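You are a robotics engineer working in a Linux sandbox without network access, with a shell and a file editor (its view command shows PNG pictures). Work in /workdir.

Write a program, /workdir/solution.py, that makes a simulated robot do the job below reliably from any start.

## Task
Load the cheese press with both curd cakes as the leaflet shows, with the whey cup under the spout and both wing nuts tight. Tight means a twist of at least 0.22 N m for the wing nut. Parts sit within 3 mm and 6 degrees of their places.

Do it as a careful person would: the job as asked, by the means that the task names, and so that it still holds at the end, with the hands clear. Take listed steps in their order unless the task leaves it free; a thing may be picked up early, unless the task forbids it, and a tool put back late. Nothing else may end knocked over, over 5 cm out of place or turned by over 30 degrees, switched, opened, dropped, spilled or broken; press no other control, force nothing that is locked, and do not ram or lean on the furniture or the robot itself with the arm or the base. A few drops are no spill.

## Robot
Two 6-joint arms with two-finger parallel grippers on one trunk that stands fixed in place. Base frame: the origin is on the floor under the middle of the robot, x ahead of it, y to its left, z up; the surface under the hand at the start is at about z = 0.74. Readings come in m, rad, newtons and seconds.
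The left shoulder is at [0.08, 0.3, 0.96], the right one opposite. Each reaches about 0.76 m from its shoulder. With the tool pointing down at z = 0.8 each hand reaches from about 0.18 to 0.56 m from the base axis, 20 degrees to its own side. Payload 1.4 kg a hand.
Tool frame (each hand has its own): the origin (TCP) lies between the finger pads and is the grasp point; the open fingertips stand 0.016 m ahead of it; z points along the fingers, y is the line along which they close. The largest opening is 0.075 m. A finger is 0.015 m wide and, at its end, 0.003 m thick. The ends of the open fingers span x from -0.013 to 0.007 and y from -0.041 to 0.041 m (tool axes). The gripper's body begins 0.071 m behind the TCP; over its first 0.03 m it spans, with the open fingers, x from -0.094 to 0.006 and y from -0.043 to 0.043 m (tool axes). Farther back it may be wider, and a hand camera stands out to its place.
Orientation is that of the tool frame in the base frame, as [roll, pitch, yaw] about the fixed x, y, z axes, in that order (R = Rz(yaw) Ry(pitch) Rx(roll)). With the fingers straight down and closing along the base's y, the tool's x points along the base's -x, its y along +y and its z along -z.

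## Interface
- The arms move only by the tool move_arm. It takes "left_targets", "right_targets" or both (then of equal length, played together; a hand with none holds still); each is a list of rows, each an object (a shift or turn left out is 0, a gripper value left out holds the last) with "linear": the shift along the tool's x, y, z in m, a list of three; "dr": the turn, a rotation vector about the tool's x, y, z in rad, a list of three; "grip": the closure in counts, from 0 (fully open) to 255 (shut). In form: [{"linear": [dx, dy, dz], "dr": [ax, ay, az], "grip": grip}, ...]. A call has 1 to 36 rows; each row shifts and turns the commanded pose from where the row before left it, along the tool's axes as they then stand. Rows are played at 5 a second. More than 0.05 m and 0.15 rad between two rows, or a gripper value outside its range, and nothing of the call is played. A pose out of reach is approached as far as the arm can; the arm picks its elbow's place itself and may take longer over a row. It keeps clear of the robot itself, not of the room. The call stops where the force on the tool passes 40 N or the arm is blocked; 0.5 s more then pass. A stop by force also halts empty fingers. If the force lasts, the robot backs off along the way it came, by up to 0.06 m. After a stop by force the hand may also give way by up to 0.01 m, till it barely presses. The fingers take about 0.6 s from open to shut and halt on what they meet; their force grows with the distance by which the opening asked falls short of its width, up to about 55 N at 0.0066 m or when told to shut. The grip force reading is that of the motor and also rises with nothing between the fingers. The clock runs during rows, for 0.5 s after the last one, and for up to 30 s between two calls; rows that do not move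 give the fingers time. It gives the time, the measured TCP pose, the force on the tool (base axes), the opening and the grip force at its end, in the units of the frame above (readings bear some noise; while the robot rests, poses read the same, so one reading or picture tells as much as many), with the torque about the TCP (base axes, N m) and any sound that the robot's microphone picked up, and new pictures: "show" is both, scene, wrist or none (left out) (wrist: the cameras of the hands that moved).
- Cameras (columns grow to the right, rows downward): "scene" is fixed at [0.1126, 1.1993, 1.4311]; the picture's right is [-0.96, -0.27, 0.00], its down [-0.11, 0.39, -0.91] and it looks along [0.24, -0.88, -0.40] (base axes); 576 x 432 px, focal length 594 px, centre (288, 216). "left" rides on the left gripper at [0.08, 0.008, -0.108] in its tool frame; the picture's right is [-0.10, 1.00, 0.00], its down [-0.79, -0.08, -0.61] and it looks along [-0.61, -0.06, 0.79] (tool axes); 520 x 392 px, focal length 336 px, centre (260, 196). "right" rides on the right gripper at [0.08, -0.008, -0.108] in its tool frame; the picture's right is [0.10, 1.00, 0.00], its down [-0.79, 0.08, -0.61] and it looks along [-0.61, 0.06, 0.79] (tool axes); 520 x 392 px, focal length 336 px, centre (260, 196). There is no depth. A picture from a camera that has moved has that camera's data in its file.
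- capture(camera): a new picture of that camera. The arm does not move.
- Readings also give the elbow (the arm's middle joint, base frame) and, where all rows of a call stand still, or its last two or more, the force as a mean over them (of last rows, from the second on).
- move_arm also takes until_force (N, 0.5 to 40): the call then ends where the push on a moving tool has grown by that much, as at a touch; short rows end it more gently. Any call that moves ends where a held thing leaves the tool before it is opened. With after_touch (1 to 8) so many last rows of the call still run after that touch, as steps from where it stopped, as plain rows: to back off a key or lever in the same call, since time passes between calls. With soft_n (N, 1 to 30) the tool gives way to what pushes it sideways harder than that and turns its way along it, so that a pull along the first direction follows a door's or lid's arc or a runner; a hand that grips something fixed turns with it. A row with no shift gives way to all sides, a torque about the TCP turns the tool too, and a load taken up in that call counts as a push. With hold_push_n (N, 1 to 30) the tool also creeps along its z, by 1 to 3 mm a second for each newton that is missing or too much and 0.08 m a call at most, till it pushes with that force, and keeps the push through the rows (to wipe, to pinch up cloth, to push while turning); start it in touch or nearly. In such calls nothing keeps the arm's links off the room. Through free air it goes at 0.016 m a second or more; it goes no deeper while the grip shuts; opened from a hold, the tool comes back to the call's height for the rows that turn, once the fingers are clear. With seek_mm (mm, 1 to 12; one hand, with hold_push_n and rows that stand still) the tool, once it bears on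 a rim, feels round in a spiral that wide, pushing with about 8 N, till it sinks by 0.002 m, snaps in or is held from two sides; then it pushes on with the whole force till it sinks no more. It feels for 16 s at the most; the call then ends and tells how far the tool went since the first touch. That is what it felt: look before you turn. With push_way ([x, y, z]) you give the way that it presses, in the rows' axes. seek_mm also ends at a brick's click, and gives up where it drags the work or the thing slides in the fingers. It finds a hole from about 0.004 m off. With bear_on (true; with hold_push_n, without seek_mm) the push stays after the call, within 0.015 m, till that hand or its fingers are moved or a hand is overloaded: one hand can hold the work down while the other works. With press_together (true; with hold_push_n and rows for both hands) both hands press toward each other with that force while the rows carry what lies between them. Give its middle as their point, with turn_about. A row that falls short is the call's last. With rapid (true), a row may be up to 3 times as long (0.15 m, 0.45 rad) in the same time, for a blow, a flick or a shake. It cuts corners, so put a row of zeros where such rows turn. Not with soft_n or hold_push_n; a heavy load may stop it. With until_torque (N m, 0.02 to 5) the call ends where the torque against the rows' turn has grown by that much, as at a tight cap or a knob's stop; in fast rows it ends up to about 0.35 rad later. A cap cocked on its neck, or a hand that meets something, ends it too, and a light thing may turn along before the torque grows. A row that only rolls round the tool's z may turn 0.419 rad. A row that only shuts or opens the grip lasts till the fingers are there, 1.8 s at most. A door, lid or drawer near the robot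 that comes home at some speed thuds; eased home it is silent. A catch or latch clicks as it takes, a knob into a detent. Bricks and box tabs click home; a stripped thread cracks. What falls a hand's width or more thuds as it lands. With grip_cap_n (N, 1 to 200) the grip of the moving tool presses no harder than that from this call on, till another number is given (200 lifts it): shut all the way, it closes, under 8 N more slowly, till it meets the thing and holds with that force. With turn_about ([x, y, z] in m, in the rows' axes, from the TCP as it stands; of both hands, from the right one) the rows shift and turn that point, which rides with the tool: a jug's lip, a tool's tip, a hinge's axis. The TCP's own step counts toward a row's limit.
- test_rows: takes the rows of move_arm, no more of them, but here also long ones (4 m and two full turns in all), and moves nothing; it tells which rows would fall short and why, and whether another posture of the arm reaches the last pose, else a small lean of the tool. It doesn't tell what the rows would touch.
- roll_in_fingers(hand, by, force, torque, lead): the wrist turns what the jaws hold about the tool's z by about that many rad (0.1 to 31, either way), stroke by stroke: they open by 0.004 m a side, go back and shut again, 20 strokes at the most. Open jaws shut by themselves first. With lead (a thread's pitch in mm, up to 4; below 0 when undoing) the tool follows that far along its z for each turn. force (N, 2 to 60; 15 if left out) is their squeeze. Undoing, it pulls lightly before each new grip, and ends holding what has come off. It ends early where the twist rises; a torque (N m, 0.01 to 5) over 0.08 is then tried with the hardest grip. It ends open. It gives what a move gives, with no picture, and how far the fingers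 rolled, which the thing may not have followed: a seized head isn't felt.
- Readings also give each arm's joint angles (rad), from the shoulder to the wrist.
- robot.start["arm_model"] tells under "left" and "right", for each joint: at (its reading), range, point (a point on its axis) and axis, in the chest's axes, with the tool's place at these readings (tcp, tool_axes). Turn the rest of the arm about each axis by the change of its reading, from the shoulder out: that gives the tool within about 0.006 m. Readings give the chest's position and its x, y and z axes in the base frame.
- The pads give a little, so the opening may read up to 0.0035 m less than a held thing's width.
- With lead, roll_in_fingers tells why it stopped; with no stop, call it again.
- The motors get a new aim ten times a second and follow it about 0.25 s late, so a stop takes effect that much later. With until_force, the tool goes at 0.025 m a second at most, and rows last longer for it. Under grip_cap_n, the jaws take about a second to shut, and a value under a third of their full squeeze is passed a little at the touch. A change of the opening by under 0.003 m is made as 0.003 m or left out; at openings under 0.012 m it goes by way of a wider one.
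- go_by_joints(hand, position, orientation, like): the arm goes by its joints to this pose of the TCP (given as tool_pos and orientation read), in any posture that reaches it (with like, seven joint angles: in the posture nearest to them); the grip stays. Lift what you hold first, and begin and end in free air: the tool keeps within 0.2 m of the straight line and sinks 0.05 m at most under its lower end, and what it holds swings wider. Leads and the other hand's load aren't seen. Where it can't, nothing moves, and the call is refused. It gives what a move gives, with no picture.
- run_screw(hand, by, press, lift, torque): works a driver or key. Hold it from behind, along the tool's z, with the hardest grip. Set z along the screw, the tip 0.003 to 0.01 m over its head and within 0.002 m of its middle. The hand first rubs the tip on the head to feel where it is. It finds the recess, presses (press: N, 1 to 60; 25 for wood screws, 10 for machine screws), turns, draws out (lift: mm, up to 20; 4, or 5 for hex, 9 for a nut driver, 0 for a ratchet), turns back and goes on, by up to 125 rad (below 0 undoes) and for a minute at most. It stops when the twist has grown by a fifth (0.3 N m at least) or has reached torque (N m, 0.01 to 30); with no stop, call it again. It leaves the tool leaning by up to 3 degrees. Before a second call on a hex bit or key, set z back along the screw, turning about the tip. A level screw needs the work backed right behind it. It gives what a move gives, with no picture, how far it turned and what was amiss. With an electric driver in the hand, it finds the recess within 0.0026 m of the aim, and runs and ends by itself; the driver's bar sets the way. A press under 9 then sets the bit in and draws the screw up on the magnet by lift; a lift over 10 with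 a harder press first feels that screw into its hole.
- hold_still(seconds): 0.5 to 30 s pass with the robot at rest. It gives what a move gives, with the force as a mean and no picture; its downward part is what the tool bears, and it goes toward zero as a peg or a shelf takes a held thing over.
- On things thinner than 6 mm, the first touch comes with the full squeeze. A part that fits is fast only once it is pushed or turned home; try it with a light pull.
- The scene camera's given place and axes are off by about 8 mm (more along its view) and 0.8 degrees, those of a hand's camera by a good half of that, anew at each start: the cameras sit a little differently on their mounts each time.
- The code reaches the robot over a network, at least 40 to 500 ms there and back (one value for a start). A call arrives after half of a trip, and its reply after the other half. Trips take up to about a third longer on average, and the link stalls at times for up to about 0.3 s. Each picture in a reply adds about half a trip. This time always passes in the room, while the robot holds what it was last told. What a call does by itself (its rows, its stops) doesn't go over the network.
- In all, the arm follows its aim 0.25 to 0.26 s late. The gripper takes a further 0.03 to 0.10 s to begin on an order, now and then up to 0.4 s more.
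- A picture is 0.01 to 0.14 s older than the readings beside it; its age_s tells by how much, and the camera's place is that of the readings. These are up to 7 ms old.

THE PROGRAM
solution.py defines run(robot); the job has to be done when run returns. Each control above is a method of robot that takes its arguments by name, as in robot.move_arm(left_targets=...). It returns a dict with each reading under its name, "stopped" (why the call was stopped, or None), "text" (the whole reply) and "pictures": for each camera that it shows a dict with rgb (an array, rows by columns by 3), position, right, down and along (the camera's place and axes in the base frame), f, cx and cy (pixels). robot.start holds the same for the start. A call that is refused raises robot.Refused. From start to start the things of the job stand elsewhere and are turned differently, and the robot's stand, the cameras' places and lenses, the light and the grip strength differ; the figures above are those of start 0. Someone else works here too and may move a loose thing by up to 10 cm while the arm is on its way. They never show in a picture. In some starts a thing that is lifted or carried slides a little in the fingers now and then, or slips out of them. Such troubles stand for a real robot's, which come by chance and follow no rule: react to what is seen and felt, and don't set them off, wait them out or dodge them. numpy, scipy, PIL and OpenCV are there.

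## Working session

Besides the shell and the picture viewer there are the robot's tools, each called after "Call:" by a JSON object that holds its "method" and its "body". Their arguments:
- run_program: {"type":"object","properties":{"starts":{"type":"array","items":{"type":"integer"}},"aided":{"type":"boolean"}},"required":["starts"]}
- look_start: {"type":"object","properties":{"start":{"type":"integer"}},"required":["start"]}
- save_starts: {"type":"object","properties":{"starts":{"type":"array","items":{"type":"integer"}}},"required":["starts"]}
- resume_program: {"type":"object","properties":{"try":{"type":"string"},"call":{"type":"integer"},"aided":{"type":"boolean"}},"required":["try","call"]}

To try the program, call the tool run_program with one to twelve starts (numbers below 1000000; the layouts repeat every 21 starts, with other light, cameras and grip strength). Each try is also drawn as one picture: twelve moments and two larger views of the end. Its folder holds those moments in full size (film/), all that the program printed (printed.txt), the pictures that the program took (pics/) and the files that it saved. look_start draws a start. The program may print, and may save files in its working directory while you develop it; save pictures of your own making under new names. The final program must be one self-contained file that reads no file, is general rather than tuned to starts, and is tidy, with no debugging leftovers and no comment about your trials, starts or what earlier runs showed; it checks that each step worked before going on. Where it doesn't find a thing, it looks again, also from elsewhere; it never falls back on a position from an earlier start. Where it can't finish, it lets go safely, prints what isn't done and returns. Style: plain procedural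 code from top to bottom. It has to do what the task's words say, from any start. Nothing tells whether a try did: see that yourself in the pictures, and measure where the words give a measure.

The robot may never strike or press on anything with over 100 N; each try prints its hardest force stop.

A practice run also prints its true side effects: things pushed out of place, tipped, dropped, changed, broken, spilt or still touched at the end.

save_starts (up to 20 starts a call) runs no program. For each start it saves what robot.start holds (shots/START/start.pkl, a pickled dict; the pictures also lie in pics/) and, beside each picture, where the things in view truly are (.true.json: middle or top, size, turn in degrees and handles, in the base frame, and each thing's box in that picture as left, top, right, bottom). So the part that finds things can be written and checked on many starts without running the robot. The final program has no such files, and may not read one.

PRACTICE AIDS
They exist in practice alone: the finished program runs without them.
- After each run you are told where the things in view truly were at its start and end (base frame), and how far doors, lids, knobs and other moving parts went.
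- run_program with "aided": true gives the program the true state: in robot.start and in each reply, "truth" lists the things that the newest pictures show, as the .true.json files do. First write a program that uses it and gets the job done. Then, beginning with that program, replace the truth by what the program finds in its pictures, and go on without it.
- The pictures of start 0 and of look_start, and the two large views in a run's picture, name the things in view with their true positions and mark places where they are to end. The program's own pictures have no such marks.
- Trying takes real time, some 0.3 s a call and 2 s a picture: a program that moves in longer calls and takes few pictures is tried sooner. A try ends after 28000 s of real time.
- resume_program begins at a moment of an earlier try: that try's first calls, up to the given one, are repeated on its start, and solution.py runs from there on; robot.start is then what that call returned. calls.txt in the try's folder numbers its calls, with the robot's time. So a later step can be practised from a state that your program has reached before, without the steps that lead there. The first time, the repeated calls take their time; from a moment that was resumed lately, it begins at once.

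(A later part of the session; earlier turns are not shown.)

```bash
cd /workdir; cat dev/src/50_motion.py
```

```text
# ---------------------------------------------------------------- moving

def play(arm, aims, grip=None, **options):
    """Send joint aims as rows, in as many calls as it takes."""
    rows = []
    for aim in aims:
        ends = chain(arm, np.array([arm.aim, aim]))[0]
        whole = inv(ends[0]) @ ends[1]
        parts = int(max(norm(whole[:3, 3]) / 0.047, norm(turn_of(whole)) / 0.14)) + 1
        poses = chain(arm, np.linspace(arm.aim, aim, parts + 1))[0]
        rows += [dict(linear=step[:3, 3].tolist(), dr=turn_of(step).tolist()) for step in inv(poses[:-1]) @ poses[1:]]
        arm.aim = aim
    if grip is not None:
        rows[0]['grip'] = grip
    for part in np.array_split(rows, (len(rows) + 35) // 36):
        take_reading(world.robot.move_arm(**{arm.name + '_targets': list(part)}, **options))
        stopped, short = world.reading['stopped'], 'out of reach' in world.reading['text']
        if stopped or short:
            arm.aim, arm.astray = (arm.q, 0) if stopped else (led(arm, arm.q, 0), 3)
            if grip is None:
                kind = Slipped if 'left the tool' in (stopped or '') else Trouble
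                raise kind(f"the {arm.name} arm {stopped or 'fell short of its aim'}")


def drive_terms(arm, q, way):
    lever, one = gravity_levers(arm, q), np.ones_like(q)
    load = -WEIGHTS[arm.held.kind] * gravity_levers(arm, q, arm.held.pose[:3, 3]) if arm.held else 0 * q
    return np.stack([one, lever, q - (0, 0.4, 1.5, 0.6, 1.57, 0), load, way * one, way * np.abs(lever), one, way * one], -1)


def led(arm, q, way):
    """The aim that brings the joints to q, where each moves the given way."""
    return q + (drive_terms(arm, q, way) * arm.drive).sum(-1)


def refresh_drive(arm, terms, kept):
    """Forget some terms of the lead, in part."""
    scale = np.ones((6, 8))
    scale[:, terms] = np.reshape(kept, (-1, 1))
    arm.drive = DRIVE_USUAL + (arm.drive - DRIVE_USUAL) * scale
    arm.drive_cov = (arm.drive_cov * scale[:, None] * scale[..., None]
                     + np.eye(8) * ((1 - scale ** 2) * DRIVE_SPREAD ** 2)[:, None])


def learn_drive(arm, aim, way, stuck):
    terms = drive_terms(arm, arm.q, way) * np.abs(way)[:, None]
    spread = np.einsum('jab,jb->ja', arm.drive_cov, terms)
    gain = spread / ((spread * terms).sum(1) + 0.0012 ** 2)[:, None]
    arm.drive += gain * (aim + 0.002 * way * stuck - led(arm, arm.q, way))[:, None]
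    arm.drive_cov -= gain[..., None] * spread[:, None]


def follow(arm, path, step=0.025, free=True, **options):
    """Go through true joint angles.  Each aim leads by the friction of the joints that move,
    and the last one lets them rest.  What is missed in free air improves that lead,
    or shows where the robot has its aim after a row fell short."""
    goals = [arm.q] + [q - joint_errors(arm, q) for q in path]
    change = np.abs(goals[-1] - goals[0])
    refresh_drive(arm, slice(6, 8), 0.96 * np.exp(-change / 0.2 - norm(change) / 0.8))
    aims, way = [], np.zeros(6)
    for start, end in zip(goals, goals[1:]):
        before, way = way, np.where(np.abs(end - start) > 0.0008, np.sign(end - start), 0)
        if (way != before).any():
            aims.append(led(arm, start, 0.75 * way))
        ends = chain(arm, np.array([start, end]))[0]
        whole = inv(ends[0]) @ ends[1]
        count = int(max(norm(whole[:3, 3]), 0.25 * norm(turn_of(whole))) / step) + 1
        aims += list(led(arm, np.linspace(start, end, count + 1)[1:], way))
    play(arm, aims + aims[-1:] * 2 + [led(arm, goals[-1], 0)], **options)
    if free and arm.astray:
        arm.aim, arm.astray = arm.aim + np.abs(way) * (arm.q - goals[-1]), arm.astray - 1
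    elif free:
        if np.abs(goals[-1] - arm.q).max() > 0.08:
            raise Trouble(f'the {arm.name} arm did not get to where it was sent')
        learn_drive(arm, aims[-1], way, arm.q == goals[0])


def through(arm, poses, near=None):
    """Joint angles for a row of tool poses."""
    path, room = solve_joints(arm, poses, joints_of(arm) if near is None else near)
    if room.min() < -0.5:
        raise Trouble(f'the {arm.name} arm cannot reach that far')
    return path


def straight(arm, pose):
    """Joint angles along the straight way of the tool to a pose."""
    now = tool_of(arm)
    shift, turn = pose[:3, 3] - now[:3, 3], turn_of(pose @ inv(now))
    count = int(max(norm(shift), 0.2 * norm(turn)) / 0.02) + 1
    return through(arm, [frame(now[:3, 3] + part * shift, part * turn) @ shifted(now, -now[:3, 3])
                         for part in np.arange(1, count + 1) / count])


def slide(arm, shift, step=0.012, **options):
    follow(arm, straight(arm, shifted(tool_of(arm), shift)), step, **options)


def settle(arm, goal, point, within, weights, tries, free=True):
    """Bring a frame that rides on the tool to its goal, with few joints and those that slip least."""
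    for attempt in range(tries + 1):
        pose, rates = chain(arm, joints_of(arm))
        now = pose @ point
        miss = np.r_[goal[:3, 3] - now[:3, 3], turn_of(goal @ inv(now))] * weights
        if norm(miss) < within or attempt == tries:
            return norm(miss) < 2 * within
        rates[:3] += np.cross(rates[3:].T, now[:3, 3] - pose[:3, 3]).T
        rates *= np.array(weights)[:, None]
        choices = []
        for used in (np.arange(1, 64)[:, None] >> np.arange(6)) & 1:
            part = rates * used
            change = np.linalg.solve(part.T @ part + 1e-5 * np.eye(6), part.T @ miss)
            choices.append((norm(part @ change - miss) ** 2 + (0.0013 * norm(part)) ** 2, change))
        cost, change = min(choices, key=lambda choice: choice[0])
        if cost > 1.5 * norm(miss) ** 2 or np.abs(change).max() < 0.0008:
            return norm(miss) < 2 * within
        follow(arm, [joints_of(arm) + change], 0.012, free)


def set_grip(arm, opening, force=200):
    count = int(np.clip(round(255 * (1 - opening / OPEN)), 0, 255))
    play(arm, [arm.aim] * 3, count, grip_cap_n=force)


# ---------------------------------------------------------------- keeping clear

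SHELF = model(box(-0.09, 0.162, -0.435, 0.435, TABLE, 0.858, ''), step=0.1)
ROOM = 0.03


def hand_skin(opening):
    return np.vstack([carry(at, shape.skin) for shape, at in hand_parts(opening)])


def moving_skin(arm):
    load = [carry(arm.held.pose, arm.held.shape.skin)] if arm.held else []
    return np.vstack([hand_skin(arm.opening)] + load)


def scenery(apart_from):
    return [(t.shape, place_of(t)) for t in world.things if t is not apart_from] + [(SHELF, np.eye(4))]


def obstacles(arm):
    """What an arm may run into, as shapes with their poses."""
    other = other_than(arm)
    return scenery(arm.held) + [(shape, tool_of(other) @ at) for shape, at in hand_parts(other.opening)]


def clearance(poses, skin, around):
    """For each tool pose, the gap between the skin and the table or the obstacles, up to ROOM."""
    if len(poses) > 80:
        return np.r_[clearance(poses[:80], skin, around), clearance(poses[80:], skin, around)]
    points = carry(poses, skin)
    gap = np.minimum(points[..., 2].min(1) - TABLE, ROOM)
    for shape, at in around:
        corners = carry(at, np.stack(np.meshgrid(*zip(shape.low, shape.high)), -1).reshape(-1, 3))
        which, point = np.nonzero(((points > corners.min(0) - ROOM) & (points < corners.max(0) + ROOM)).all(2))
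        np.minimum.at(gap, which, distance(shape, carry(inv(at), points[which, point])))
    return gap


def plan_route(arm, goal, margin):
    """Shortest clear way to joint angles, through places above and short of both ends."""
    ends = np.array([joints_of(arm), goal])
    anchors = chain(arm, np.linspace(*ends, 3))[0]
    places = []
    for anchor in anchors:
        inward, backward = unit(np.array([arm.base - anchor[:3, 3], -anchor[:3, 2] - anchor[:3, 0]]) * (1, 1, 0))
        places += [shifted(anchor, up * UP + back) for up in (0, 0.04, 0.09, 0.15, 0.22)
                   for back in (0 * UP, 0.05 * inward, 0.11 * inward, 0.18 * inward, 0.09 * backward) if up or back.any()]
    nodes, room = solve_joints(arm, places)
    nodes = np.vstack([ends, nodes[room > 0]])
    skin, around = moving_skin(arm), obstacles(arm)
    marks = carry(chain(arm, nodes)[0], np.array([(0, 0, 0), (0.1, 0, -0.1), (-0.05, 0.1, -0.1)]))
    lengths = norm(marks[:, None] - marks, axis=3).max(2)
    at_ends = clearance(anchors[::2], skin, around)

    def clear(a, b):
        poses = chain(arm, np.linspace(nodes[a], nodes[b], int(lengths[a, b] / 0.012) + 2))[0]
        away = norm(poses[:, None, :3, 3] - anchors[::2, :3, 3], axis=2)
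        wanted = np.minimum((at_ends - 0.002 + 0.1 * away).min(1), margin)
        return all((clearance(poses[k::3], skin, around) > wanted[k::3]).all() for k in (2, 1, 0) if k < len(poses))

    queue, reached = [(0.0, 0.0, [0])], set()
    while queue:
        _, cost, route = heapq.heappop(queue)
        node = route[-1]
        if node in reached or (node and not clear(*route[-2:])):
            continue
        if node == 1:
            return nodes[route[1:]]
        reached.add(node)
        for onward in set(range(len(nodes))) - reached:
            total = cost + lengths[node, onward] + 0.04
            heapq.heappush(queue, (total + 1.3 * lengths[onward, 1], total, route + [onward]))
    return None


def travel(arm, pose):
    goal, room = solve_joints(arm, pose)
    if room[0] < -0.5:
        raise Trouble(f'the {arm.name} arm cannot reach that far')
    for margin in (0.022, 0.012):
        route = plan_route(arm, goal[0], margin)
        if route is not None:
            return follow(arm, route)
    raise Trouble(f'the {arm.name} arm finds no clear way')


def reachable(arm, poses):
    """The first of some poses that the arm reaches with room to spare, or else the last."""
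    poses = np.array(poses)
    fine = (solve_joints(arm, poses)[1] > 0) & (clearance(poses, moving_skin(arm), obstacles(arm)) > 0.015)
    return poses[fine.argmax()] if fine.any() else poses[-1]
```

```bash
cd /workdir; grep -n -m3 -B45 "TROUBLE.*did not get" runs/037_start46/trace.txt | cut -c1-260 | head -120
```

```text
419-[704 t=1582 w=1726]  grip (0, 28) -> 0.0296 7.7
420-[707 t=1587 w=1732]  twist -0.0 0.0152 29.0
421-[714 t=1604 w=1749]  grip (0.06,) -> 0.0596 0.0
422-[716 t=1609 w=1755]  STROKE l False 0.001 nut est [536.  159.4 937.5] yaw 113.4 tilt 0.1 | true [538. 150. 937.] yaw -69.0 tilt 0
423-[717 t=1613 w=1758]  SCREW (1, np.float64(0.18709964974586732)) (False, True)
424-[719 t=1618 w=1760]  grip (0.06,) -> 0.06 0.0
425-[721 t=1622 w=1764]  look r pre0.81 mou0.92 mou0.81 fol0.94 fol0.85 bar0.96 nut0.88 nut0.70
426-[727 t=1638 w=1780]  settle True 3 calls [ 1.5 -1.4 -0.8] [-20. -11.   1.]
427-[728 t=1640 w=1782]  grip (0, 28) -> 0.0256 0.3
428-[731 t=1646 w=1788]  twist 0.0 0.0156 29.2
429-[738 t=1663 w=1805]  grip (0.06,) -> 0.06 0.0
430-[740 t=1668 w=1810]  STROKE r False 0.0008 nut est [540.  -40.5 937.3] yaw 158.0 tilt 0.0 | true [538. -50. 937.] yaw -23.0 tilt 0
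431-[742 t=1676 w=1814]  settle True 1 calls [0.4 1.5 1.6] [-16. -11.  -2.]
432-[743 t=1678 w=1816]  grip (0, 28) -> 0.0256 0.8
433-[746 t=1684 w=1821]  twist 0.02 0.0152 23.5
434-[753 t=1701 w=1841]  grip (0.06,) -> 0.06 0.1
435-[755 t=1705 w=1846]  STROKE r False 0.0002 nut est [540.1 -40.6 936.6] yaw -22.0 tilt 0.1 | true [538. -50. 936.] yaw 156.0 tilt 0
436-[756 t=1710 w=1849]  SCREW (-1, np.float64(0.18652955889405817)) (False, True)
437-[758 t=1715 w=1852]  grip (0.06,) -> 0.0596 0.1
438-[760 t=1718 w=1855]  look l pre0.84 mou0.68 mou0.86 fol0.91 fol0.90 bar0.91 nut0.91 nut0.81
439-[764 t=1730 w=1865]  settle True 1 calls [-0.2 -3.9  0.1] [-16.   9. -17.]
440-[765 t=1732 w=1869]  grip (0, 28) -> 0.016 23.1
441-[772 t=1749 w=1909]  grip (0.06,) -> 0.0604 0.1
442-[774 t=1754 w=1914]  STROKE l False -0.0002 nut est [536.  159.6 936.3] yaw -64.1 tilt 0.0 | true [538. 150. 936.] yaw 113.0 tilt 0
443-[775 t=1759 w=1916]  SCREW (1, np.float64(0.18583994124295275)) (False, True)
444-[777 t=1763 w=1919]  grip (0.06,) -> 0.06 0.0
445-[779 t=1767 w=1923]  look r pre0.81 mou0.85 mou0.83 fol0.95 fol0.86 bar0.97 nut0.93 nut0.86
446-[783 t=1779 w=1933]  settle True 1 calls [ 0.5 -2.  -1.5] [-20.  -9.  -1.]
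447-[784 t=1781 w=1935]  grip (0, 28) -> 0.0216 0.1
448-[787 t=1787 w=1945]  twist -0.06 0.016 29.1
449-[794 t=1804 w=1978]  grip (0.06,) -> 0.0596 0.0
450-[796 t=1808 w=1984]  STROKE r False -0.0006 nut est [540.  -40.4 935.9] yaw 160.2 tilt 0.1 | true [538. -50. 936.] yaw -21.0 tilt 0
451-[797 t=1812 w=1986]  SCREW (-1, np.float64(0.18532368278265773)) (False, True)
452-[799 t=1817 w=1989]  grip (0.06,) -> 0.0604 0.0
453-[801 t=1821 w=1992]  look l pre0.80 mou0.79 mou0.83 fol0.97 fol0.74 bar0.90 nut0.88 nut0.88
454-[805 t=1833 w=2005]  grip (0, 28) -> 0.0392 29.3
455-[806 t=1834 w=2008]  grip (0, 55) -> 0.0392 58.4
456-[807 t=1836 w=2011]  TROUBLE the left arm stopped in row 4 (left hand): the held thing left the tool; the commanded pose is now the measured one < insist tighten_nuts screw stroke drive_nut swing follow play
457-[808 t=1837 w=2013]  grip (0.06,) -> 0.0596 0.1
458-[810 t=1842 w=2018]  STROKE l False -0.0002 nut est [536.1 159.7 936.3] yaw -118.7 tilt 0.0 | true [538. 150. 936.] yaw 59.0 tilt 0
459-[812 t=1849 w=2023]  settle True 1 calls [-1.   3.1  0.1] [-23.  13.  18.]
460-[813 t=1852 w=2026]  grip (0, 28) -> 0.0232 23.5
461-[816 t=1857 w=2039]  twist 0.55 0.0164 24.1
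462-[822 t=1872 w=2069]  grip (0.06,) -> 0.06 0.2
463-[824 t=1877 w=2073]  STROKE l False -0.0003 nut est [536.2 159.6 936.3] yaw 122.1 tilt 0.0 | true [538. 150. 936.] yaw -60.0 tilt 0
464:[826 t=1885 w=2077]  TROUBLE the left arm did not get to where it was sent < insist tighten_nuts screw stroke settle follow
465-[827 t=1886 w=2078]  grip (0.06,) -> 0.06 0.2
466-[829 t=1890 w=2080]  grip (0.06,) -> 0.06 0.0
467-[831 t=1895 w=2085]  look l pre0.74 mou0.86 mou0.76 fol0.81 fol0.83 bar0.89 nut0.88
468:[835 t=1907 w=2093]  TROUBLE the left arm did not get to where it was sent < insist tighten_nuts screw stroke settle follow
469-[836 t=1908 w=2094]  grip (0.06,) -> 0.06 0.1
470-[838 t=1912 w=2096]  grip (0.06,) -> 0.06 0.0
471-[840 t=1918 w=2100]  look l pre0.83 mou0.85 mou0.79 fol0.84 fol0.80 bar0.90 nut0.88
472:[844 t=1929 w=2108]  TROUBLE the left arm did not get to where it was sent < insist tighten_nuts screw stroke settle follow
```

```bash
cd /workdir; cat dev/src/60_look.py; cat dev/src/90_job.py
```

```text
# ---------------------------------------------------------------- looking

PRESS_VIEWS = ((0.72, 0.40, 1.00, -0.45, 0.25), (0.62, 0.36, 0.98, 0.0, 0.15), (0.25, 0.40, 0.99, 0.75, 0.35),
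               (0.75, 0.42, 0.96, -0.55, 0.7), (0.45, 0.37, 0.95, 0.1, 0.65, 0.3))
TABLE_VIEWS = ((0.30, 0.24, 0.99, 0.0, 0.0), (0.15, 0.44, 0.97, -0.1, 0.2), (-0.25, 0.44, 0.97, 0.0, 0.2),
               (-0.45, 0.27, 0.98, 0.0, 0.0), (-0.05, 0.33, 0.98, 0.0, 0.05))
SIDE_VIEWS = ((0.1, 0.26, 1.0, 1.2, 0.0), (0.1, 0.26, 1.0, -1.2, 0.0))
REST = (-0.05, 0.30, 0.98, 0.0, 0.3)
PARTS = dict(board=1, cake=2, mould=2, follower=2, bar=1, pan=1, cup=1, nut=2)


def take_view(arm):
    return make_view(arm, world.robot.capture(camera=arm.name)['pictures'][arm.name])


def steady_view(arm):
    """A view that is aligned to the press.  If it does not fit, the arm gets time to come to rest."""
    view = take_view(arm)
    if not align(view):
        take_reading(world.robot.hold_still(seconds=1.5))
        view = take_view(arm)
        align(view)
    return view


def look(arm, *heeded):
    """Measure all that the hand's camera shows, and note how clearly each thing is seen."""
    view = steady_view(arm)
    first = [thing for thing in world.things if thing is world.press or thing.holder or thing in heeded]
    for thing in first:
        thing.share = measure(view, thing, 0.5, True)
    for thing in world.things:
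        if thing not in first:
            thing.share = measure(view, thing)
    return view


def sight(arm, thing, *heeded):
    view = look(arm, thing, *heeded)
    thing.lost = not thing.share and not thing.holder
    if not thing.share:
        raise Trouble(f'the {thing.kind} is not where it was')
    return view


def around_shoulder(arm, bearing, reach, height, turn, lean, spin=0.0):
    """A tool pose by its place from the shoulder; angles count toward the robot's middle."""
    heading = -arm.side * bearing
    position = (arm.base[0] + reach * np.cos(heading), arm.base[1] + reach * np.sin(heading), height)
    return leaning(position, heading - arm.side * turn, lean, arm.side * spin)


def rest(arm):
    pose = around_shoulder(arm, *REST)
    if norm((pose - tool_of(arm))[:3, 3]) > 0.03:
        travel(arm, pose)


def survey(stations, aside=0.0):
    """Take pictures of the table from high up; the fingers and the press in them calibrate the arms."""
    views = []
    for arm in world.arms:
        for bearing, *station in stations:
            follow(arm, solve_joints(arm, around_shoulder(arm, bearing + aside, *station))[0])
            views.append(take_view(arm))
            measure_fingers(views[-1])
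            for place in [] if world.press else search(views[-1:], 'press', slack=4):
                if place.share > 0.65 and not world.press:
                    world.press = add_thing('press', place.pose, STANDING * (6, 6, 1, 1, 1, 1))
            if world.press:
                measure(views[-1], world.press)
        follow(arm, solve_joints(arm, around_shoulder(arm, *REST))[0])
    return views


def floors_for(kind):
    return (TABLE + SHAPES['board'].high[2], TABLE) if kind == 'cake' else (TABLE,)


def find_parts():
    for arm in world.arms:
        measure_fingers(take_view(arm))
        slide(arm, (REST[2] - tool_of(arm)[2, 3]) * UP, 0.025)
    for aside in (0, -0.14, -0.07):
        views = survey(PRESS_VIEWS + TABLE_VIEWS, aside)
        for kind, count in PARTS.items():
            for floor in floors_for(kind):
                for place in search(views, kind, floor) if world.press and len(all_of(kind)) < count else []:
                    new = all(norm((place.pose - twin.pose)[:2, 3]) > 0.03 for twin in all_of(kind))
                    if new and len(all_of(kind)) < count and place.share > (0.45 if kind == 'board' else 0.58):
                        add_thing(kind, place.pose, STANDING)
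        missing = [kind for kind, count in PARTS.items() if len(all_of(kind)) < count and kind != 'board']
        if not missing:
            return
    raise Trouble('not found: ' + ', '.join(missing))


def bearing_of(arm, point):
    return np.arctan2(*(point - arm.base)[1::-1])


def nearest_arm(point):
    return world.arms[int(point[1] < 0)]


def overlook(arm, point, aside, away, slant=0.0):
    """A tool pose from which the camera shows a point over the fingertips, from about so far away."""
    heading, leans = bearing_of(arm, point) + aside, sorted((0.05, 0.25, 0.45, 0.6), key=lambda lean: abs(lean - slant))
    return reachable(arm, [leaning(point, heading, lean) @ frame((away + more) * np.array([0.38, 0, -0.925]) - arm.mount[:3, 3])
                           for more in (0, 0.04, 0.08, 0.14) for lean in leans])


def spot(thing, views, within, least):
    """Search views for a thing that is not where it was."""
    places = [place for floor in floors_for(thing.kind) for place in search(views, thing.kind, floor, within, apart_from=thing)]
    best = max([place for place in places if place.share > least], key=lambda place: place.score, default=None)
    if best:
        reset_thing(thing, best.pose, STANDING)
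        thing.lost = False
    return best is not None


def look_over(thing, point, aside, away, views, slant=0.0):
    """Add a view of a point, if an arm gets there, and follow up neighbours that have been pushed."""
    arm = nearest_arm(point)
    rest(other_than(arm))
    if arm.opening < OPEN - 0.004:
        set_grip(arm, OPEN)
    try:
        travel(arm, overlook(arm, point, aside, away, slant))
    except Trouble:
        return False
    views.append(look(arm, thing))
    for other in loose_things():
        if other is not thing and other.share == 0:
            other.lost = not spot(other, views, 0.2, 0.7)
    return True


def confirm(thing, pose, views):
    """Look closely, from several sides, at a pose in which a thing seems to lie."""
    before, shares = thing.pose, []
    reset_thing(thing, pose, TUMBLED)
    thing.lost, thing.unsure = False, thing.kind in HOLLOW
    for aside in (0.4, -0.4, 0.9, -0.9, 0):
        if len(shares) < 2 and look_over(thing, middle_of(thing), aside, 0.2, views) and thing.share is not None:
            shares.append(thing.share)
    thing.lost = max(shares, default=0) < 0.65 or min(shares) < 0.5 or not can_rest(thing, thing.pose)
    if thing.lost:
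        reset_thing(thing, before, STANDING)
    return not thing.lost


def check_ends(thing):
    """The outline of a hollow part that has dropped fits either way round, so look which end is open."""
    if not thing.unsure:
        return
    middle, axis, votes, views = middle_of(thing), thing.pose[:2, 2], [], []
    across = np.arctan2(*axis[::-1]) - bearing_of(nearest_arm(middle), middle)
    for aside in sorted((0, 0.45, -0.45, 0.9, -0.9), key=lambda aside: abs(aside) / 9 - norm(axis) * abs(np.cos(across - aside))):
        if len(votes) < 2 and look_over(thing, middle, aside, 0.2, views, 0.5 * norm(axis)) and thing.share:
            votes += end_votes(views[-1], thing)
    thing.unsure = len(votes) < 2 or not all(votes)
    if 2 * sum(votes) < len(votes):
        reset_thing(thing, thing.pose @ frame(thing.shape.high[2] * UP, (np.pi, 0, 0)), TUMBLED / 2)


def stands_free(thing):
    return gap_to_others(thing, shifted(thing.pose, 0.004 * UP)) > 0.002


def spot_fallen(thing, views):
    """Search views for a thing that may have toppled, or dropped onto the press."""
    likely = [place.pose for floor in floors_for(thing.kind) for place in search(views, thing.kind, floor, apart_from=thing)[:2]]
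    for seat in open_seats(thing.kind).values():
        likely.append(over_seat(seat, 0))
        if seat.base.kind == 'mould':
            likely += [shifted(attitude, over_seat(seat, seat.mouth + thing.shape.middle[2] / 2)[:3, 3])
                       for attitude in attitudes(thing.kind) if tilt_of(attitude) < 1.2]
    places = search_fallen(views, thing, likely)
    for _ in range(3):
        if places[0].evidence > 12 and confirm(thing, places[0].pose, views):
            return True
        others = [place for place in places if norm((place.pose - places[0].pose)[:3, 3]) > 0.02]
        places = [weigh_pose(views, thing, place.pose) for place in places[:12] + others[:12]]
        places.sort(key=lambda place: -place.evidence)
    return False


def find_again(thing):
    """Look for a thing over its last place and the way it came, then around these, then all over the table."""
    last, first, views = thing.pose[:3, 3], thing.source, []
    middle, heights = (last + first) / 2, relief(thing)[1]
    stations = [(last, 0), (middle, 0.8), (first, -0.8), (last + (0.12, 0, 0), -0.3), (middle + (-0.1, 0, 0), 0.3),
                (middle + (0, 0.13, 0), 0.9), (middle + (0, -0.13, 0), -0.9)]
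    for count, (point, aside) in enumerate(stations):
        if look_over(thing, np.r_[point[:2], heights[cells_of(point)]], aside, 0.3 + 0.01 * count, views):
            seen = (thing.share or 0) > 0.7 or spot(thing, views, norm((last - first)[:2]) + 0.16 + 0.04 * count, 0.64)
            thing.lost = not seen
            if seen and (stands_free(thing) or confirm(thing, thing.pose, views)):
                return
        if count in (2, 6) and views and spot_fallen(thing, views):
            return
    for arm in world.arms:
        rest(arm)
    views += survey(PRESS_VIEWS + TABLE_VIEWS + SIDE_VIEWS)
    if not spot(thing, views, 2.0, 0.6) and not spot_fallen(thing, views):
        raise Trouble(f'the {thing.kind} cannot be found')


# ---------------------------------------------------------------- the job

SYMMETRY = dict(pan=(0,), bar=(0, np.pi), nut=(0, np.pi))
AWKWARD = 9.0


def make_way(thing, plan_for, limit):
    """Move a thing, or else a neighbour, to a place where a plan for it opens up that costs less than a limit."""
    for mover in sorted(loose_things(), key=lambda other: norm((other.pose - thing.pose)[:2, 3]))[:4]:
        stood, turns = mover.pose, SYMMETRY.get(mover.kind, ANY)
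        for place in free_places(mover):
            move = cheapest([plan_move(arm, mover, place, 0.02, turns) for arm in world.arms])
            mover.pose = place
            helps = move.cost < AWKWARD and plan_for(thing).cost < limit
            mover.pose = stood
            if helps:
                take(move)
                return set_down(mover, place @ upright(0, 0, 0, best_turn(mover, place, 0.02, turns)))


def has_fallen(thing):
    return tilt_of(thing.pose) > 0.15 or thing.pose[2, 3] > TABLE + 0.02 or distance(PRESS, on_press(thing)[None, :3, 3]) < 0.008


def fetch(kind, plan_for):
    """Take the part of a kind that is easiest to bring to its place, but first one that has fallen."""
    parts = [thing for thing in loose_things() if thing.kind == kind]
    plan = cheapest([plan_for(thing) for thing in list(filter(has_fallen, parts)) or parts])
    thing = plan.thing
    for _ in range(4):
        if plan.cost > AWKWARD and has_fallen(thing):
            if plan_pick_up(thing).cost > 4 * AWKWARD:
                make_way(thing, plan_pick_up, 3 * AWKWARD)
            take(plan_pick_up(thing))
            set_down(thing, resting_pose(thing))
            plan = plan_for(thing)
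    if plan.cost > AWKWARD:
        make_way(thing, plan_for, AWKWARD)
        plan = plan_for(thing)
    take(plan)
    return plan


def note_seated(kind):
    """Count as done the parts of a kind that are seen to sit in their seats."""
    for side, seat in open_seats(kind).items():
        for thing in loose_things():
            if thing.kind == kind and sits_in(thing, seat):
                world.placed[kind, side], thing.done = thing, True


def load(kind, side):
    note_seated(kind)
    seat = open_seats(kind).get(side)
    if seat:
        goal, arms = over_seat(seat, seat.lowest), [arm for arm in world.arms if arm.side != -seat.rod]
        plan = fetch(kind, lambda part: cheapest([plan_move(arm, part, goal, seat.rise, seat.turns) for arm in arms]))
        put(plan.thing, seat)
        note_seated(kind)


def load_bar():
    bar = all_of('bar')[0]
    if not bar.holder:
        pass_bar(fetch('bar', lambda part: cheapest([plan_bar(part, arm) for arm in world.arms])))
    thread_bar(bar)
    bar.done = True


STEPS = [('finding the parts', find_parts), ('the cup', load, 'cup', 0), ('the pan', load, 'pan', 0),
         ('the right mould', load, 'mould', -1), ('the left mould', load, 'mould', 1),
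         ('the left cake', load, 'cake', 1), ('the right cake', load, 'cake', -1),
         ('the left follower', load, 'follower', 1), ('the right follower', load, 'follower', -1),
         ('the bar', load_bar), ('the right nut', load, 'nut', -1), ('the left nut', load, 'nut', 1),
         ('tightening the nuts', tighten_nuts)]


def still_holds(arm):
    """Feel whether a hand has its part; one that is gone counts as lost."""
    thing = arm.held
    if thing:
        set_grip(arm, 0, arm.way.force)
    if thing and arm.opening < 0.6 * arm.way.width:
        hand_over(thing, None)
        reset_thing(thing, upright(*thing.pose[:2, 3], TABLE, yaw_of(thing.pose)), STANDING)
        thing.lost, thing.unsure = True, thing.kind in HOLLOW
    return arm.held is not None


def empty_hands(keep_bar):
    """After a mishap: open and draw back, note what has dropped, and put down what is still held."""
    for arm in sorted(world.arms, key=lambda arm: arm.held is not None):
        if still_holds(arm):
            thing = arm.held
            rise(arm, 0.045)
            view = look(arm, thing)
            if not thing.share:
                search_fingers(view, thing)
            if not (keep_bar and arm.way.width == FLAT.width):
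                rest(other_than(arm))
                set_down(thing, resting_pose(thing))
        elif clearance(tool_of(arm)[None], moving_skin(arm), obstacles(arm))[0] < 0.02:
            set_grip(arm, max(arm.opening, 0.06))
            draw_back(arm)


def insist(step, *arguments):
    """Do a step; after a mishap, sort things out and do it again.  Tells whether it got done."""
    for attempt in range(8):
        try:
            if attempt:
                empty_hands(step is load_bar)
            for thing in 2 * world.things:
                if thing.lost and step is not withdraw:
                    find_again(thing)
                    check_ends(thing)
            step(*arguments)
            return True
        except (Trouble, world.robot.Refused) as trouble:
            print(f'Mishap: {trouble}.')
    return False


def withdraw():
    empty_hands(False)
    for arm in world.arms:
        rest(arm)


def begin(robot):
    world.robot, world.reading, world.cov = robot, robot.start, np.zeros((0, 0))
    world.things, world.press, world.placed = [], None, {}
    world.arms = [make_arm('left', 1), make_arm('right', -1)]
    correct(np.zeros(len(world.cov)))
    take_reading(robot.start)


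def run(robot):
    begin(robot)
    steps = list(STEPS)
    while steps and insist(*steps[0][1:]):
        steps.pop(0)
    insist(withdraw)
    print('Not done: ' + ', '.join(step[0] for step in steps) + '.' if steps else 'The press is loaded and both nuts are tight.')
```

```bash
cd /workdir; ls runs/037_start46 | head -20; grep -nE "^ *(82[2-9]|83[0-6])\b" runs/037_start46/calls.txt | cut -c1-700
```

```text
calls.txt
ck_00.pkl
ck_01.pkl
ck_02.pkl
ck_03.pkl
ck_04.pkl
ck_05.pkl
ck_06.pkl
ck_07.pkl
ck_08.pkl
ck_09.pkl
ck_10.pkl
ck_11.pkl
film
film.png
log.pkl
ov
pics
printed.txt
solution.py
822:822 1872.2 s move_arm
823:823 1877.1 s move_arm
824:824 1877.2 s capture
825:825 1883.3 s move_arm
826:826 1884.9 s move_arm
827:827 1886.2 s move_arm
828:828 1888.8 s move_arm
829:829 1890.0 s move_arm
830:830 1895.2 s move_arm
831:831 1895.3 s capture
832:832 1898.9 s move_arm
833:833 1899.0 s capture
834:834 1905.2 s move_arm
835:835 1907.0 s move_arm
836:836 1908.3 s move_arm
```

```bash
cd /workdir; cat dev/dv.py; cat dev/rp.py; cat dev/steps.py; cat dev/drops.py; cat solution.py
```

```text
# development helpers
import sys,pickle,time; sys.path.insert(0,'/workdir/dev')
import press as P
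from press import *
from mont import mont
np.set_printoptions(precision=2,suppress=True,linewidth=170)
def init(start):
    world.__dict__.clear(); begin(Record(start=start))
def dots(rgb,sets,s=2,box=None):
    im=cv2.resize(np.ascontiguousarray(np.clip(rgb,0,255).astype(np.uint8)),None,fx=s,fy=s,interpolation=cv2.INTER_CUBIC)
    for uv,col in sets:
        for u,v in uv:
            if abs(u)<2000 and abs(v)<2000: cv2.circle(im,(int(((u+.5)*s-.5)*16),int(((v+.5)*s-.5)*16)),14,col,-1,cv2.LINE_AA,4)
    return im if box is None else im[box[1]*s:box[3]*s,box[0]*s:box[2]*s]
def overlay_sets(view):
    sets=[]
    for t in world.things:
        seen=inv(camera_of(view))@place_of(t);p,w=visible_edges(view,t.shape,seen,blockers(view,t))
        sets.append((project(view,carry(seen,p)),(0,255,0) if t.holder else (255,0,0)))
    for sh,at in hand_parts(view.opening)[:2]:
        sets.append((project(view,carry(inv(mount_of(view.arm))@at,sh.points[::3])),(255,255,0)))
    return sets
def overlay(view,s=2): return dots(view.image,overlay_sets(view),s)

# ---- logging robot
import os,json
class Logged:
    def __init__(s,robot,calls=0):
        s._r=robot;s.start=robot.start;s.Refused=robot.Refused;s.n=calls;s.log=[('start',{},s._slim(robot.start))];s.t0=time.time()
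    def _slim(s,d):
        d=dict(d)
        if d.get('pictures'): d['pictures']={k:{**v,'rgb':None} for k,v in d['pictures'].items()}
        return d
    def __getattr__(s,name):
        f=getattr(s._r,name)
        def call(**kw):
            d=f(**kw);s.n+=1;s.log.append((name,kw,s._slim(d)))
            if d.get('truth'): world.truth=d['truth']
            return d
        return call
    def save(s,f='log.pkl'): pickle.dump(s.log,open(f,'wb'))
class _L:
    def __init__(s,out): s.out=out
    def write(s,x):
        if s.out or 'runs/' not in os.getcwd(): sys.stdout.write(x)
        if 'runs/' in os.getcwd(): open('trace.txt','a').write(x)
    def flush(s): sys.stdout.flush()
LOG,BOTH=_L(0),_L(1)
def say(*a):
    r=getattr(world,'robot',None)
    print(f"[{getattr(r,'n',0)} t={world.reading.get('time',0):.0f} w={time.time()-getattr(r,'t0',time.time()):.0f}]",*a,flush=True,file=LOG if a and str(a[0]).startswith(' ') or a[0]=='CHECKPOINT' else BOTH)
def checkpoint(name):
    pickle.dump(dict({k:v for k,v in world.__dict__.items() if k not in('robot','view')},calls=world.robot.n),open(f'ck_{name}.pkl','wb'));say('CHECKPOINT',name)
def restore(robot,f):
    d=pickle.load(open(f,'rb'));world.__dict__.clear();world.__dict__.update(d);world.robot=Logged(robot,d['calls'])
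    for a in world.arms:
        if a.held: a.held.shape=Record(**{**vars(SHAPES[a.held.kind]),'squeeze':a.held.shape.squeeze})
    for t in world.things:
        if not t.holder: t.shape=SHAPES[t.kind]
        if np.shape(getattr(t,'source',None))!=(3,): t.source=t.pose[:3,3]
        if not hasattr(t,'tried'): t.tried=[];t.unsure=False
    if not hasattr(world,'placed'):
        world.placed={(t.kind,0 if t.kind in('cup','pan') else int(np.sign(on_press(t)[1,3]))):t for t in world.things if t.done and t.kind!='bar'}
def savepic(im,name):
    os.makedirs('ov',exist_ok=True);cv2.imwrite(f'ov/{world.robot.n:04d}_{name}.jpg',im[...,::-1],[1,90])

NAMES={'whey pan':'pan','cheese mould':'mould','curd cake':'cake','wooden follower':'follower','pressure bar':'bar','whey cup':'cup','wing nut':'nut','curd board':'board'}
def true_pose(t):
    k=NAMES[t['name']];yaw=np.radians(t['yaw']+90*(k=='pan'));p=upright(*t['centre'][:2],t['foot_top_z'][0],yaw)
    return k,(p@frame((0.0155,0,0)) if k=='pan' else p)
def nearest_truth(thing):
    c=[true_pose(t)+(t,) for t in getattr(world,'truth',[]) if NAMES.get(t['name'])==thing.kind]
    return min(c,key=lambda x:norm(x[1][:3,3]-place_of(thing)[:3,3]))[2] if c else None
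def tell(thing):
    t=nearest_truth(thing);p=place_of(thing);c=carry(p,((thing.shape.low+thing.shape.high)/2)[None])[0]
    return f"{thing.kind} est {(c*1e3).round(1)} yaw {np.degrees(yaw_of(p)):.1f} tilt {np.degrees(tilt_of(p)):.1f}"+(f" | true {np.array(t['centre'])*1e3} yaw {t['yaw']} tilt {t['tilt']}" if t else '')
def wrap(name,after=None,before=None):
    f=getattr(P,name)
    def g(*a,**k):
        n=getattr(world.robot,'n',0)
        if before: before(*a,**k)
        r=f(*a,**k)
        if after: after(r,n,*a,**k)
        return r
    setattr(P,name,g)
def desc(p):
    if not np.isfinite(p.cost): return 'NONE'
    a=p.thing.pose@p.grip
    return '%s %s %.1f w%d l%d h%d'%(p.thing.kind,p.arm.name[0],p.cost,p.way.width*1e3,round(np.degrees(np.arccos(-a[2,2]))),round(np.degrees(np.arctan2(a[1,2],a[0,2]))))
def tw(arm):
    return world.reading[arm.name+'_wrist_torque'][2]
def trace(pics=True):
    def look(v,n,arm,*h):
        say(' look',arm.name[0],' '.join(f'{t.kind[:3]}{t.share:.2f}' for t in world.things if t.share is not None),*[tell(a.held) for a in world.arms if a.held])
        if pics: savepic(overlay(v),arm.name[0])
    def settle(r,n,arm,goal,point,*a,**k):
        now=tool_of(arm)@point
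        if world.robot.n>n: say(' settle',r,world.robot.n-n,'calls',((now-goal)[:3,3]*1e3).round(1),(turn_of(now@inv(goal))*1e3).round())
    wrap('align',lambda r,n,v:r or say(' UNALIGNED',v.arm.name[0]));wrap('sink',lambda r,n,t,*a:r or say(' BLOCKED',tell(t)))
    wrap('look',look);wrap('settle',settle)
    wrap('set_grip',lambda r,n,arm,*a:say(' grip',a,'->',arm.opening,world.reading[arm.name+'_grasp_force']))
    wrap('loosen',before=lambda t,sp,*a:say(' LOOSEN',t.kind) if sp is P.SLIPPED or sp is P.NUDGED else 0)
    wrap('search',lambda r,n,v,kind,*a,**k:say(' search',kind,[(round(float(p.share),2),round(float(p.score),2),(p.pose[:2,3]*1e3).round().astype(int).tolist()) for p in r[:4]]))
    wrap('take',lambda r,n,p:say(' TAKEN',tell(p.thing)),lambda p:say(' TAKE',desc(p),tell(p.thing)))
    wrap('line_up',lambda r,n,t,*a:say(' LINED',tell(t)))
    wrap('set_down',lambda r,n,t,*a:say(' SETDOWN',tell(t)))
    wrap('put',lambda r,n,t,*a:say(' PUT',tell(t)))
    wrap('pass_bar',lambda r,n,p:say(' PASSED',tell(p.thing)))
    wrap('thread_bar',lambda r,n,t:say(' PUT',tell(t)))
    wrap('find_again',lambda r,n,t:say(' FOUND',tell(t)))
    wrap('search_fallen',lambda r,n,v,t,l:say(' FALLEN',len(v),'views',[(round(float(p.evidence)),(carry(p.pose,t.shape.middle[None])[0]*1e3).round().astype(int).tolist(),round(np.degrees(tilt_of(p.pose)))) for p in r[:2]+[q for q in r if norm((q.pose-r[0].pose)[:3,3])>0.04][:2]]))
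    wrap('confirm',lambda r,n,t,*x:say(' CONFIRM',r,tell(t)))
    wrap('end_votes',lambda r,n,v,t:say(' ENDS',r,tell(t)))
    wrap('search_fingers',lambda r,n,v,t:say(' SWIVEL',tell(t)))
    wrap('resting_pose',lambda r,n,t:say(' RESTING',(r[:3,3]*1e3).round(),'tilt',round(np.degrees(tilt_of(r))),'hand z',(r@inv(t.pose))[:3,2]))
    wrap('onto_near_rod',lambda r,n,t:say(' NEAR',r));wrap('onto_far_rod',lambda r,n,*t:say(' FAR',r))
    wrap('twist_on',lambda r,n,arm,nut:say(' twist',round(r,2),arm.opening,world.reading[arm.name+'_grasp_force']))
    wrap('stroke',lambda r,n,arm,nut:say(' STROKE',arm.name[0],r,round(gap_under(nut),4),tell(nut)))
    wrap('screw',lambda r,n,*a:say(' SCREW',a,r))
    v0=P.take_view
    def take_view(arm): world.view=v0(arm);return world.view
    P.take_view=take_view
    if pics: wrap('see_nut',lambda r,n,arm,nut:savepic(overlay(world.view),arm.name[0]))
    i0=Trouble.__init__
    def ti(s,msg):
        import traceback;i0(s,msg);say(' TROUBLE',msg,'<',' '.join(f.name for f in traceback.extract_stack()[:-1] if f.filename.endswith('press.py'))[-90:])
    Trouble.__init__=ti
def aims_of(log,name):
    """commanded joints after each call, by integrating the rows from the start pose"""
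    init(log[0][2]);arm=world.arms[name=='right'];arm.stand=np.eye(4);pose=chain(arm,arm.q)[0];q=arm.q;out=[q]
    for m,kw,r in log[1:]:
        for row in kw.get(name+'_targets',[]):
            pose=pose@frame(row.get('linear',(0,0,0)),row.get('dr',(0,0,0)));q=solve_joints(arm,pose,q)[0][0]
        if r.get('stopped'): q=np.array(r[name+'_joint angles'])[JOINTS];pose=chain(arm,q)[0]
        out.append(q)
    return arm,out


# offline replay of a logged run from a checkpoint (code must make the same kinds of calls)
from dv import *
import glob
from PIL import Image
class Stop(Exception): pass
class Replay:
    class Refused(Exception): pass
    def __init__(s,run,n,stop=None):
        s.d=f'/workdir/runs/{run}';s.L=pickle.load(open(s.d+'/log.pkl','rb'));s.start=s.L[0][2];s.stop=stop
        s.off=first_call(run);s.n=n;s.t0=time.time()
        s.files=sorted(f for f in glob.glob(s.d+'/pics/*.png') if not f.split('/')[-1].startswith('000_'))
        s.files.sort(key=lambda f:int(f.split('/')[-1].split('_')[0]))
        caps=[k for k,(m,_,_) in enumerate(s.L) if m=='capture'];s.pic=dict(zip(caps,s.files[len(s.files)-len(caps):]))
    def reply(s,n):
        k=n-s.off;m,kw,r=s.L[k];r=dict(r)
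        if m=='capture': r['pictures']={kw['camera']:{**r['pictures'][kw['camera']],'rgb':np.array(Image.open(s.pic[k]).convert('RGB'))}}
        if r.get('truth'): world.truth=r['truth']
        return m,kw,r
    def __getattr__(s,name):
        def call(**kw):
            if s.n==s.stop: raise Stop
            s.n+=1;m,kw0,r=s.reply(s.n)
            if m!=name or (m=='capture' and kw!=kw0): raise Stop(f'diverged at {s.n}: {name} vs {m}')
            return r
        return call
def first_call(run):
    l=open(f'/workdir/runs/{run}/trace.txt').readline()
    return int(l[1:].split()[0]) if 'resumed' in l else 0
def replay(run,ck,stop,src=None):
    class R: start=None;Refused=Exception
    R.start=pickle.load(open(f'/workdir/runs/{run}/log.pkl','rb'))[0][2]
    if ck is None: begin(Replay(run,0,stop));k0=0
    else: restore(R,f'/workdir/runs/{src or run}/ck_{ck:02d}.pkl');world.robot=Replay(run,world.robot.n,stop);k0=ck+1
    try:
        for name,f,*a in P.STEPS[k0:]: P.insist(f,*a)
    except Stop as e:
        if e.args: print(e)
def next_view(n=None):
    r=world.robot;r.stop=None
    m,kw,d=r.reply(r.n+1);r.n+=1;assert m=='capture',m
    return make_view(world.arms[kw['camera']=='right'],d['pictures'][kw['camera']])
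def cam_sigma(view,thing):
    seen=inv(camera_of(view))@place_of(thing);tw=camera_twists(view.arm,seen,thing_twists(thing));return seen,tw,tw@world.cov@tw.T
from dv import *
import glob,resource
def go(robot,runs=None,until=None,then=None,more=()):
    """runs: folders whose checkpoint is matched to robot.start"""
    try:
        first=0
        if robot.start['time']>0:
            key=lambda r:np.r_[r['left_joint angles'],r['right_joint angles'],1e-4*r['time']]
            d,f=min((np.abs(key(pickle.load(open(f,'rb'))['reading'])-key(robot.start)).max(),f) for r in runs for f in glob.glob(f'/workdir/runs/{r}/ck_*.pkl'))
            restore(robot,f);first=int(f.split('ck_')[1][:2])+1 if then is None else then;say('resumed',f,d)
        else: begin(Logged(robot))
        trace()
        S=list(P.STEPS)+list(more)
        for k,(name,f,*a) in enumerate(S):
            if k<first: continue
            if not P.insist(f,*a): say('NOT DONE',name);break
            checkpoint('%02d'%k)
            if k==until: break
        else: say('ALL DONE')
        if until is None: P.insist(P.withdraw)
    except Exception as e:
        import traceback;tb=traceback.extract_tb(e.__traceback__);say('CRASH',repr(e),[f'{f.name}:{f.lineno}' for f in tb[1:]])
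    finally:
        u=resource.getrusage(0);say(' END cpu',round(u.ru_utime),'MB',u.ru_maxrss//1000);world.robot.save()
# development only: lets parts fall on purpose, to practise the recovery
from steps import *
def inject(plan,seed):
    """plan: {kind: tumble angle}"""
    rnd=np.random.default_rng(seed);t0=P.travel
    def travel(arm,pose):
        t=arm.held
        if t and t.kind in plan and plan[t.kind] and tilt_of(place_of(t))<0.2:
            frac,tumble=plan[t.kind].pop(0)
            route=plan_route(arm,solve_joints(arm,pose)[0][0],0.022)
            if route is not None:
                pts=np.vstack([joints_of(arm),route]);L=np.r_[0,np.cumsum(norm(np.diff(chain(arm,pts)[0][:,:3,3],axis=0),axis=1))]
                k=min(np.searchsorted(L,frac*L[-1]),len(L)-1);q=pts[k-1]+(pts[k]-pts[k-1])*(frac*L[-1]-L[k-1])/(L[k]-L[k-1])
                follow(arm,list(pts[1:k])+[q])
                if tumble:
                    now=tool_of(arm);c=[shifted(now,up*UP)@frame(turn=(0,s*tumble,0)) for up in (0,0.02,0.04,0.07) for s in (rnd.choice([1,-1])*np.array([1,-1]))]
                    try: t0(arm,reachable(arm,c))
                    except Trouble: pass
                say('DROP',tell(t));play(arm,[arm.aim]*4,0)
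                raise Slipped('test drop')
        return t0(arm,pose)
    P.travel=travel
def start_number(): return int(os.getcwd().split('start')[-1].split('_')[0].split('/')[0])
import sys; sys.path.insert(0,'/workdir/dev')
from drops import *
UNTIL={104:6,105:6,106:8,107:11,108:4,109:9,110:11,42:4,43:6}
PLANS={104:dict(cake=[(0.5,0),(0.85,0)]),105:dict(cake=[(0.2,1.0),(0.65,0.4)]),106:dict(follower=[(0.4,0.9),(0.8,0)]),107:dict(nut=[(0.4,0.8),(0.9,0)]),
 108:dict(pan=[(0.3,0)],mould=[(0.9,0)]),109:dict(bar=[(0.6,0)]),110:dict(nut=[(0.6,0),(0.3,0.4)]),42:dict(mould=[(0.3,0.9)]),43:dict(cup=[(0.4,0.9)],cake=[(0.97,0)])}
def run(robot):
    n=start_number()
    if n in PLANS: inject(PLANS[n],n)
    go(robot,[],until=UNTIL.get(n))
```

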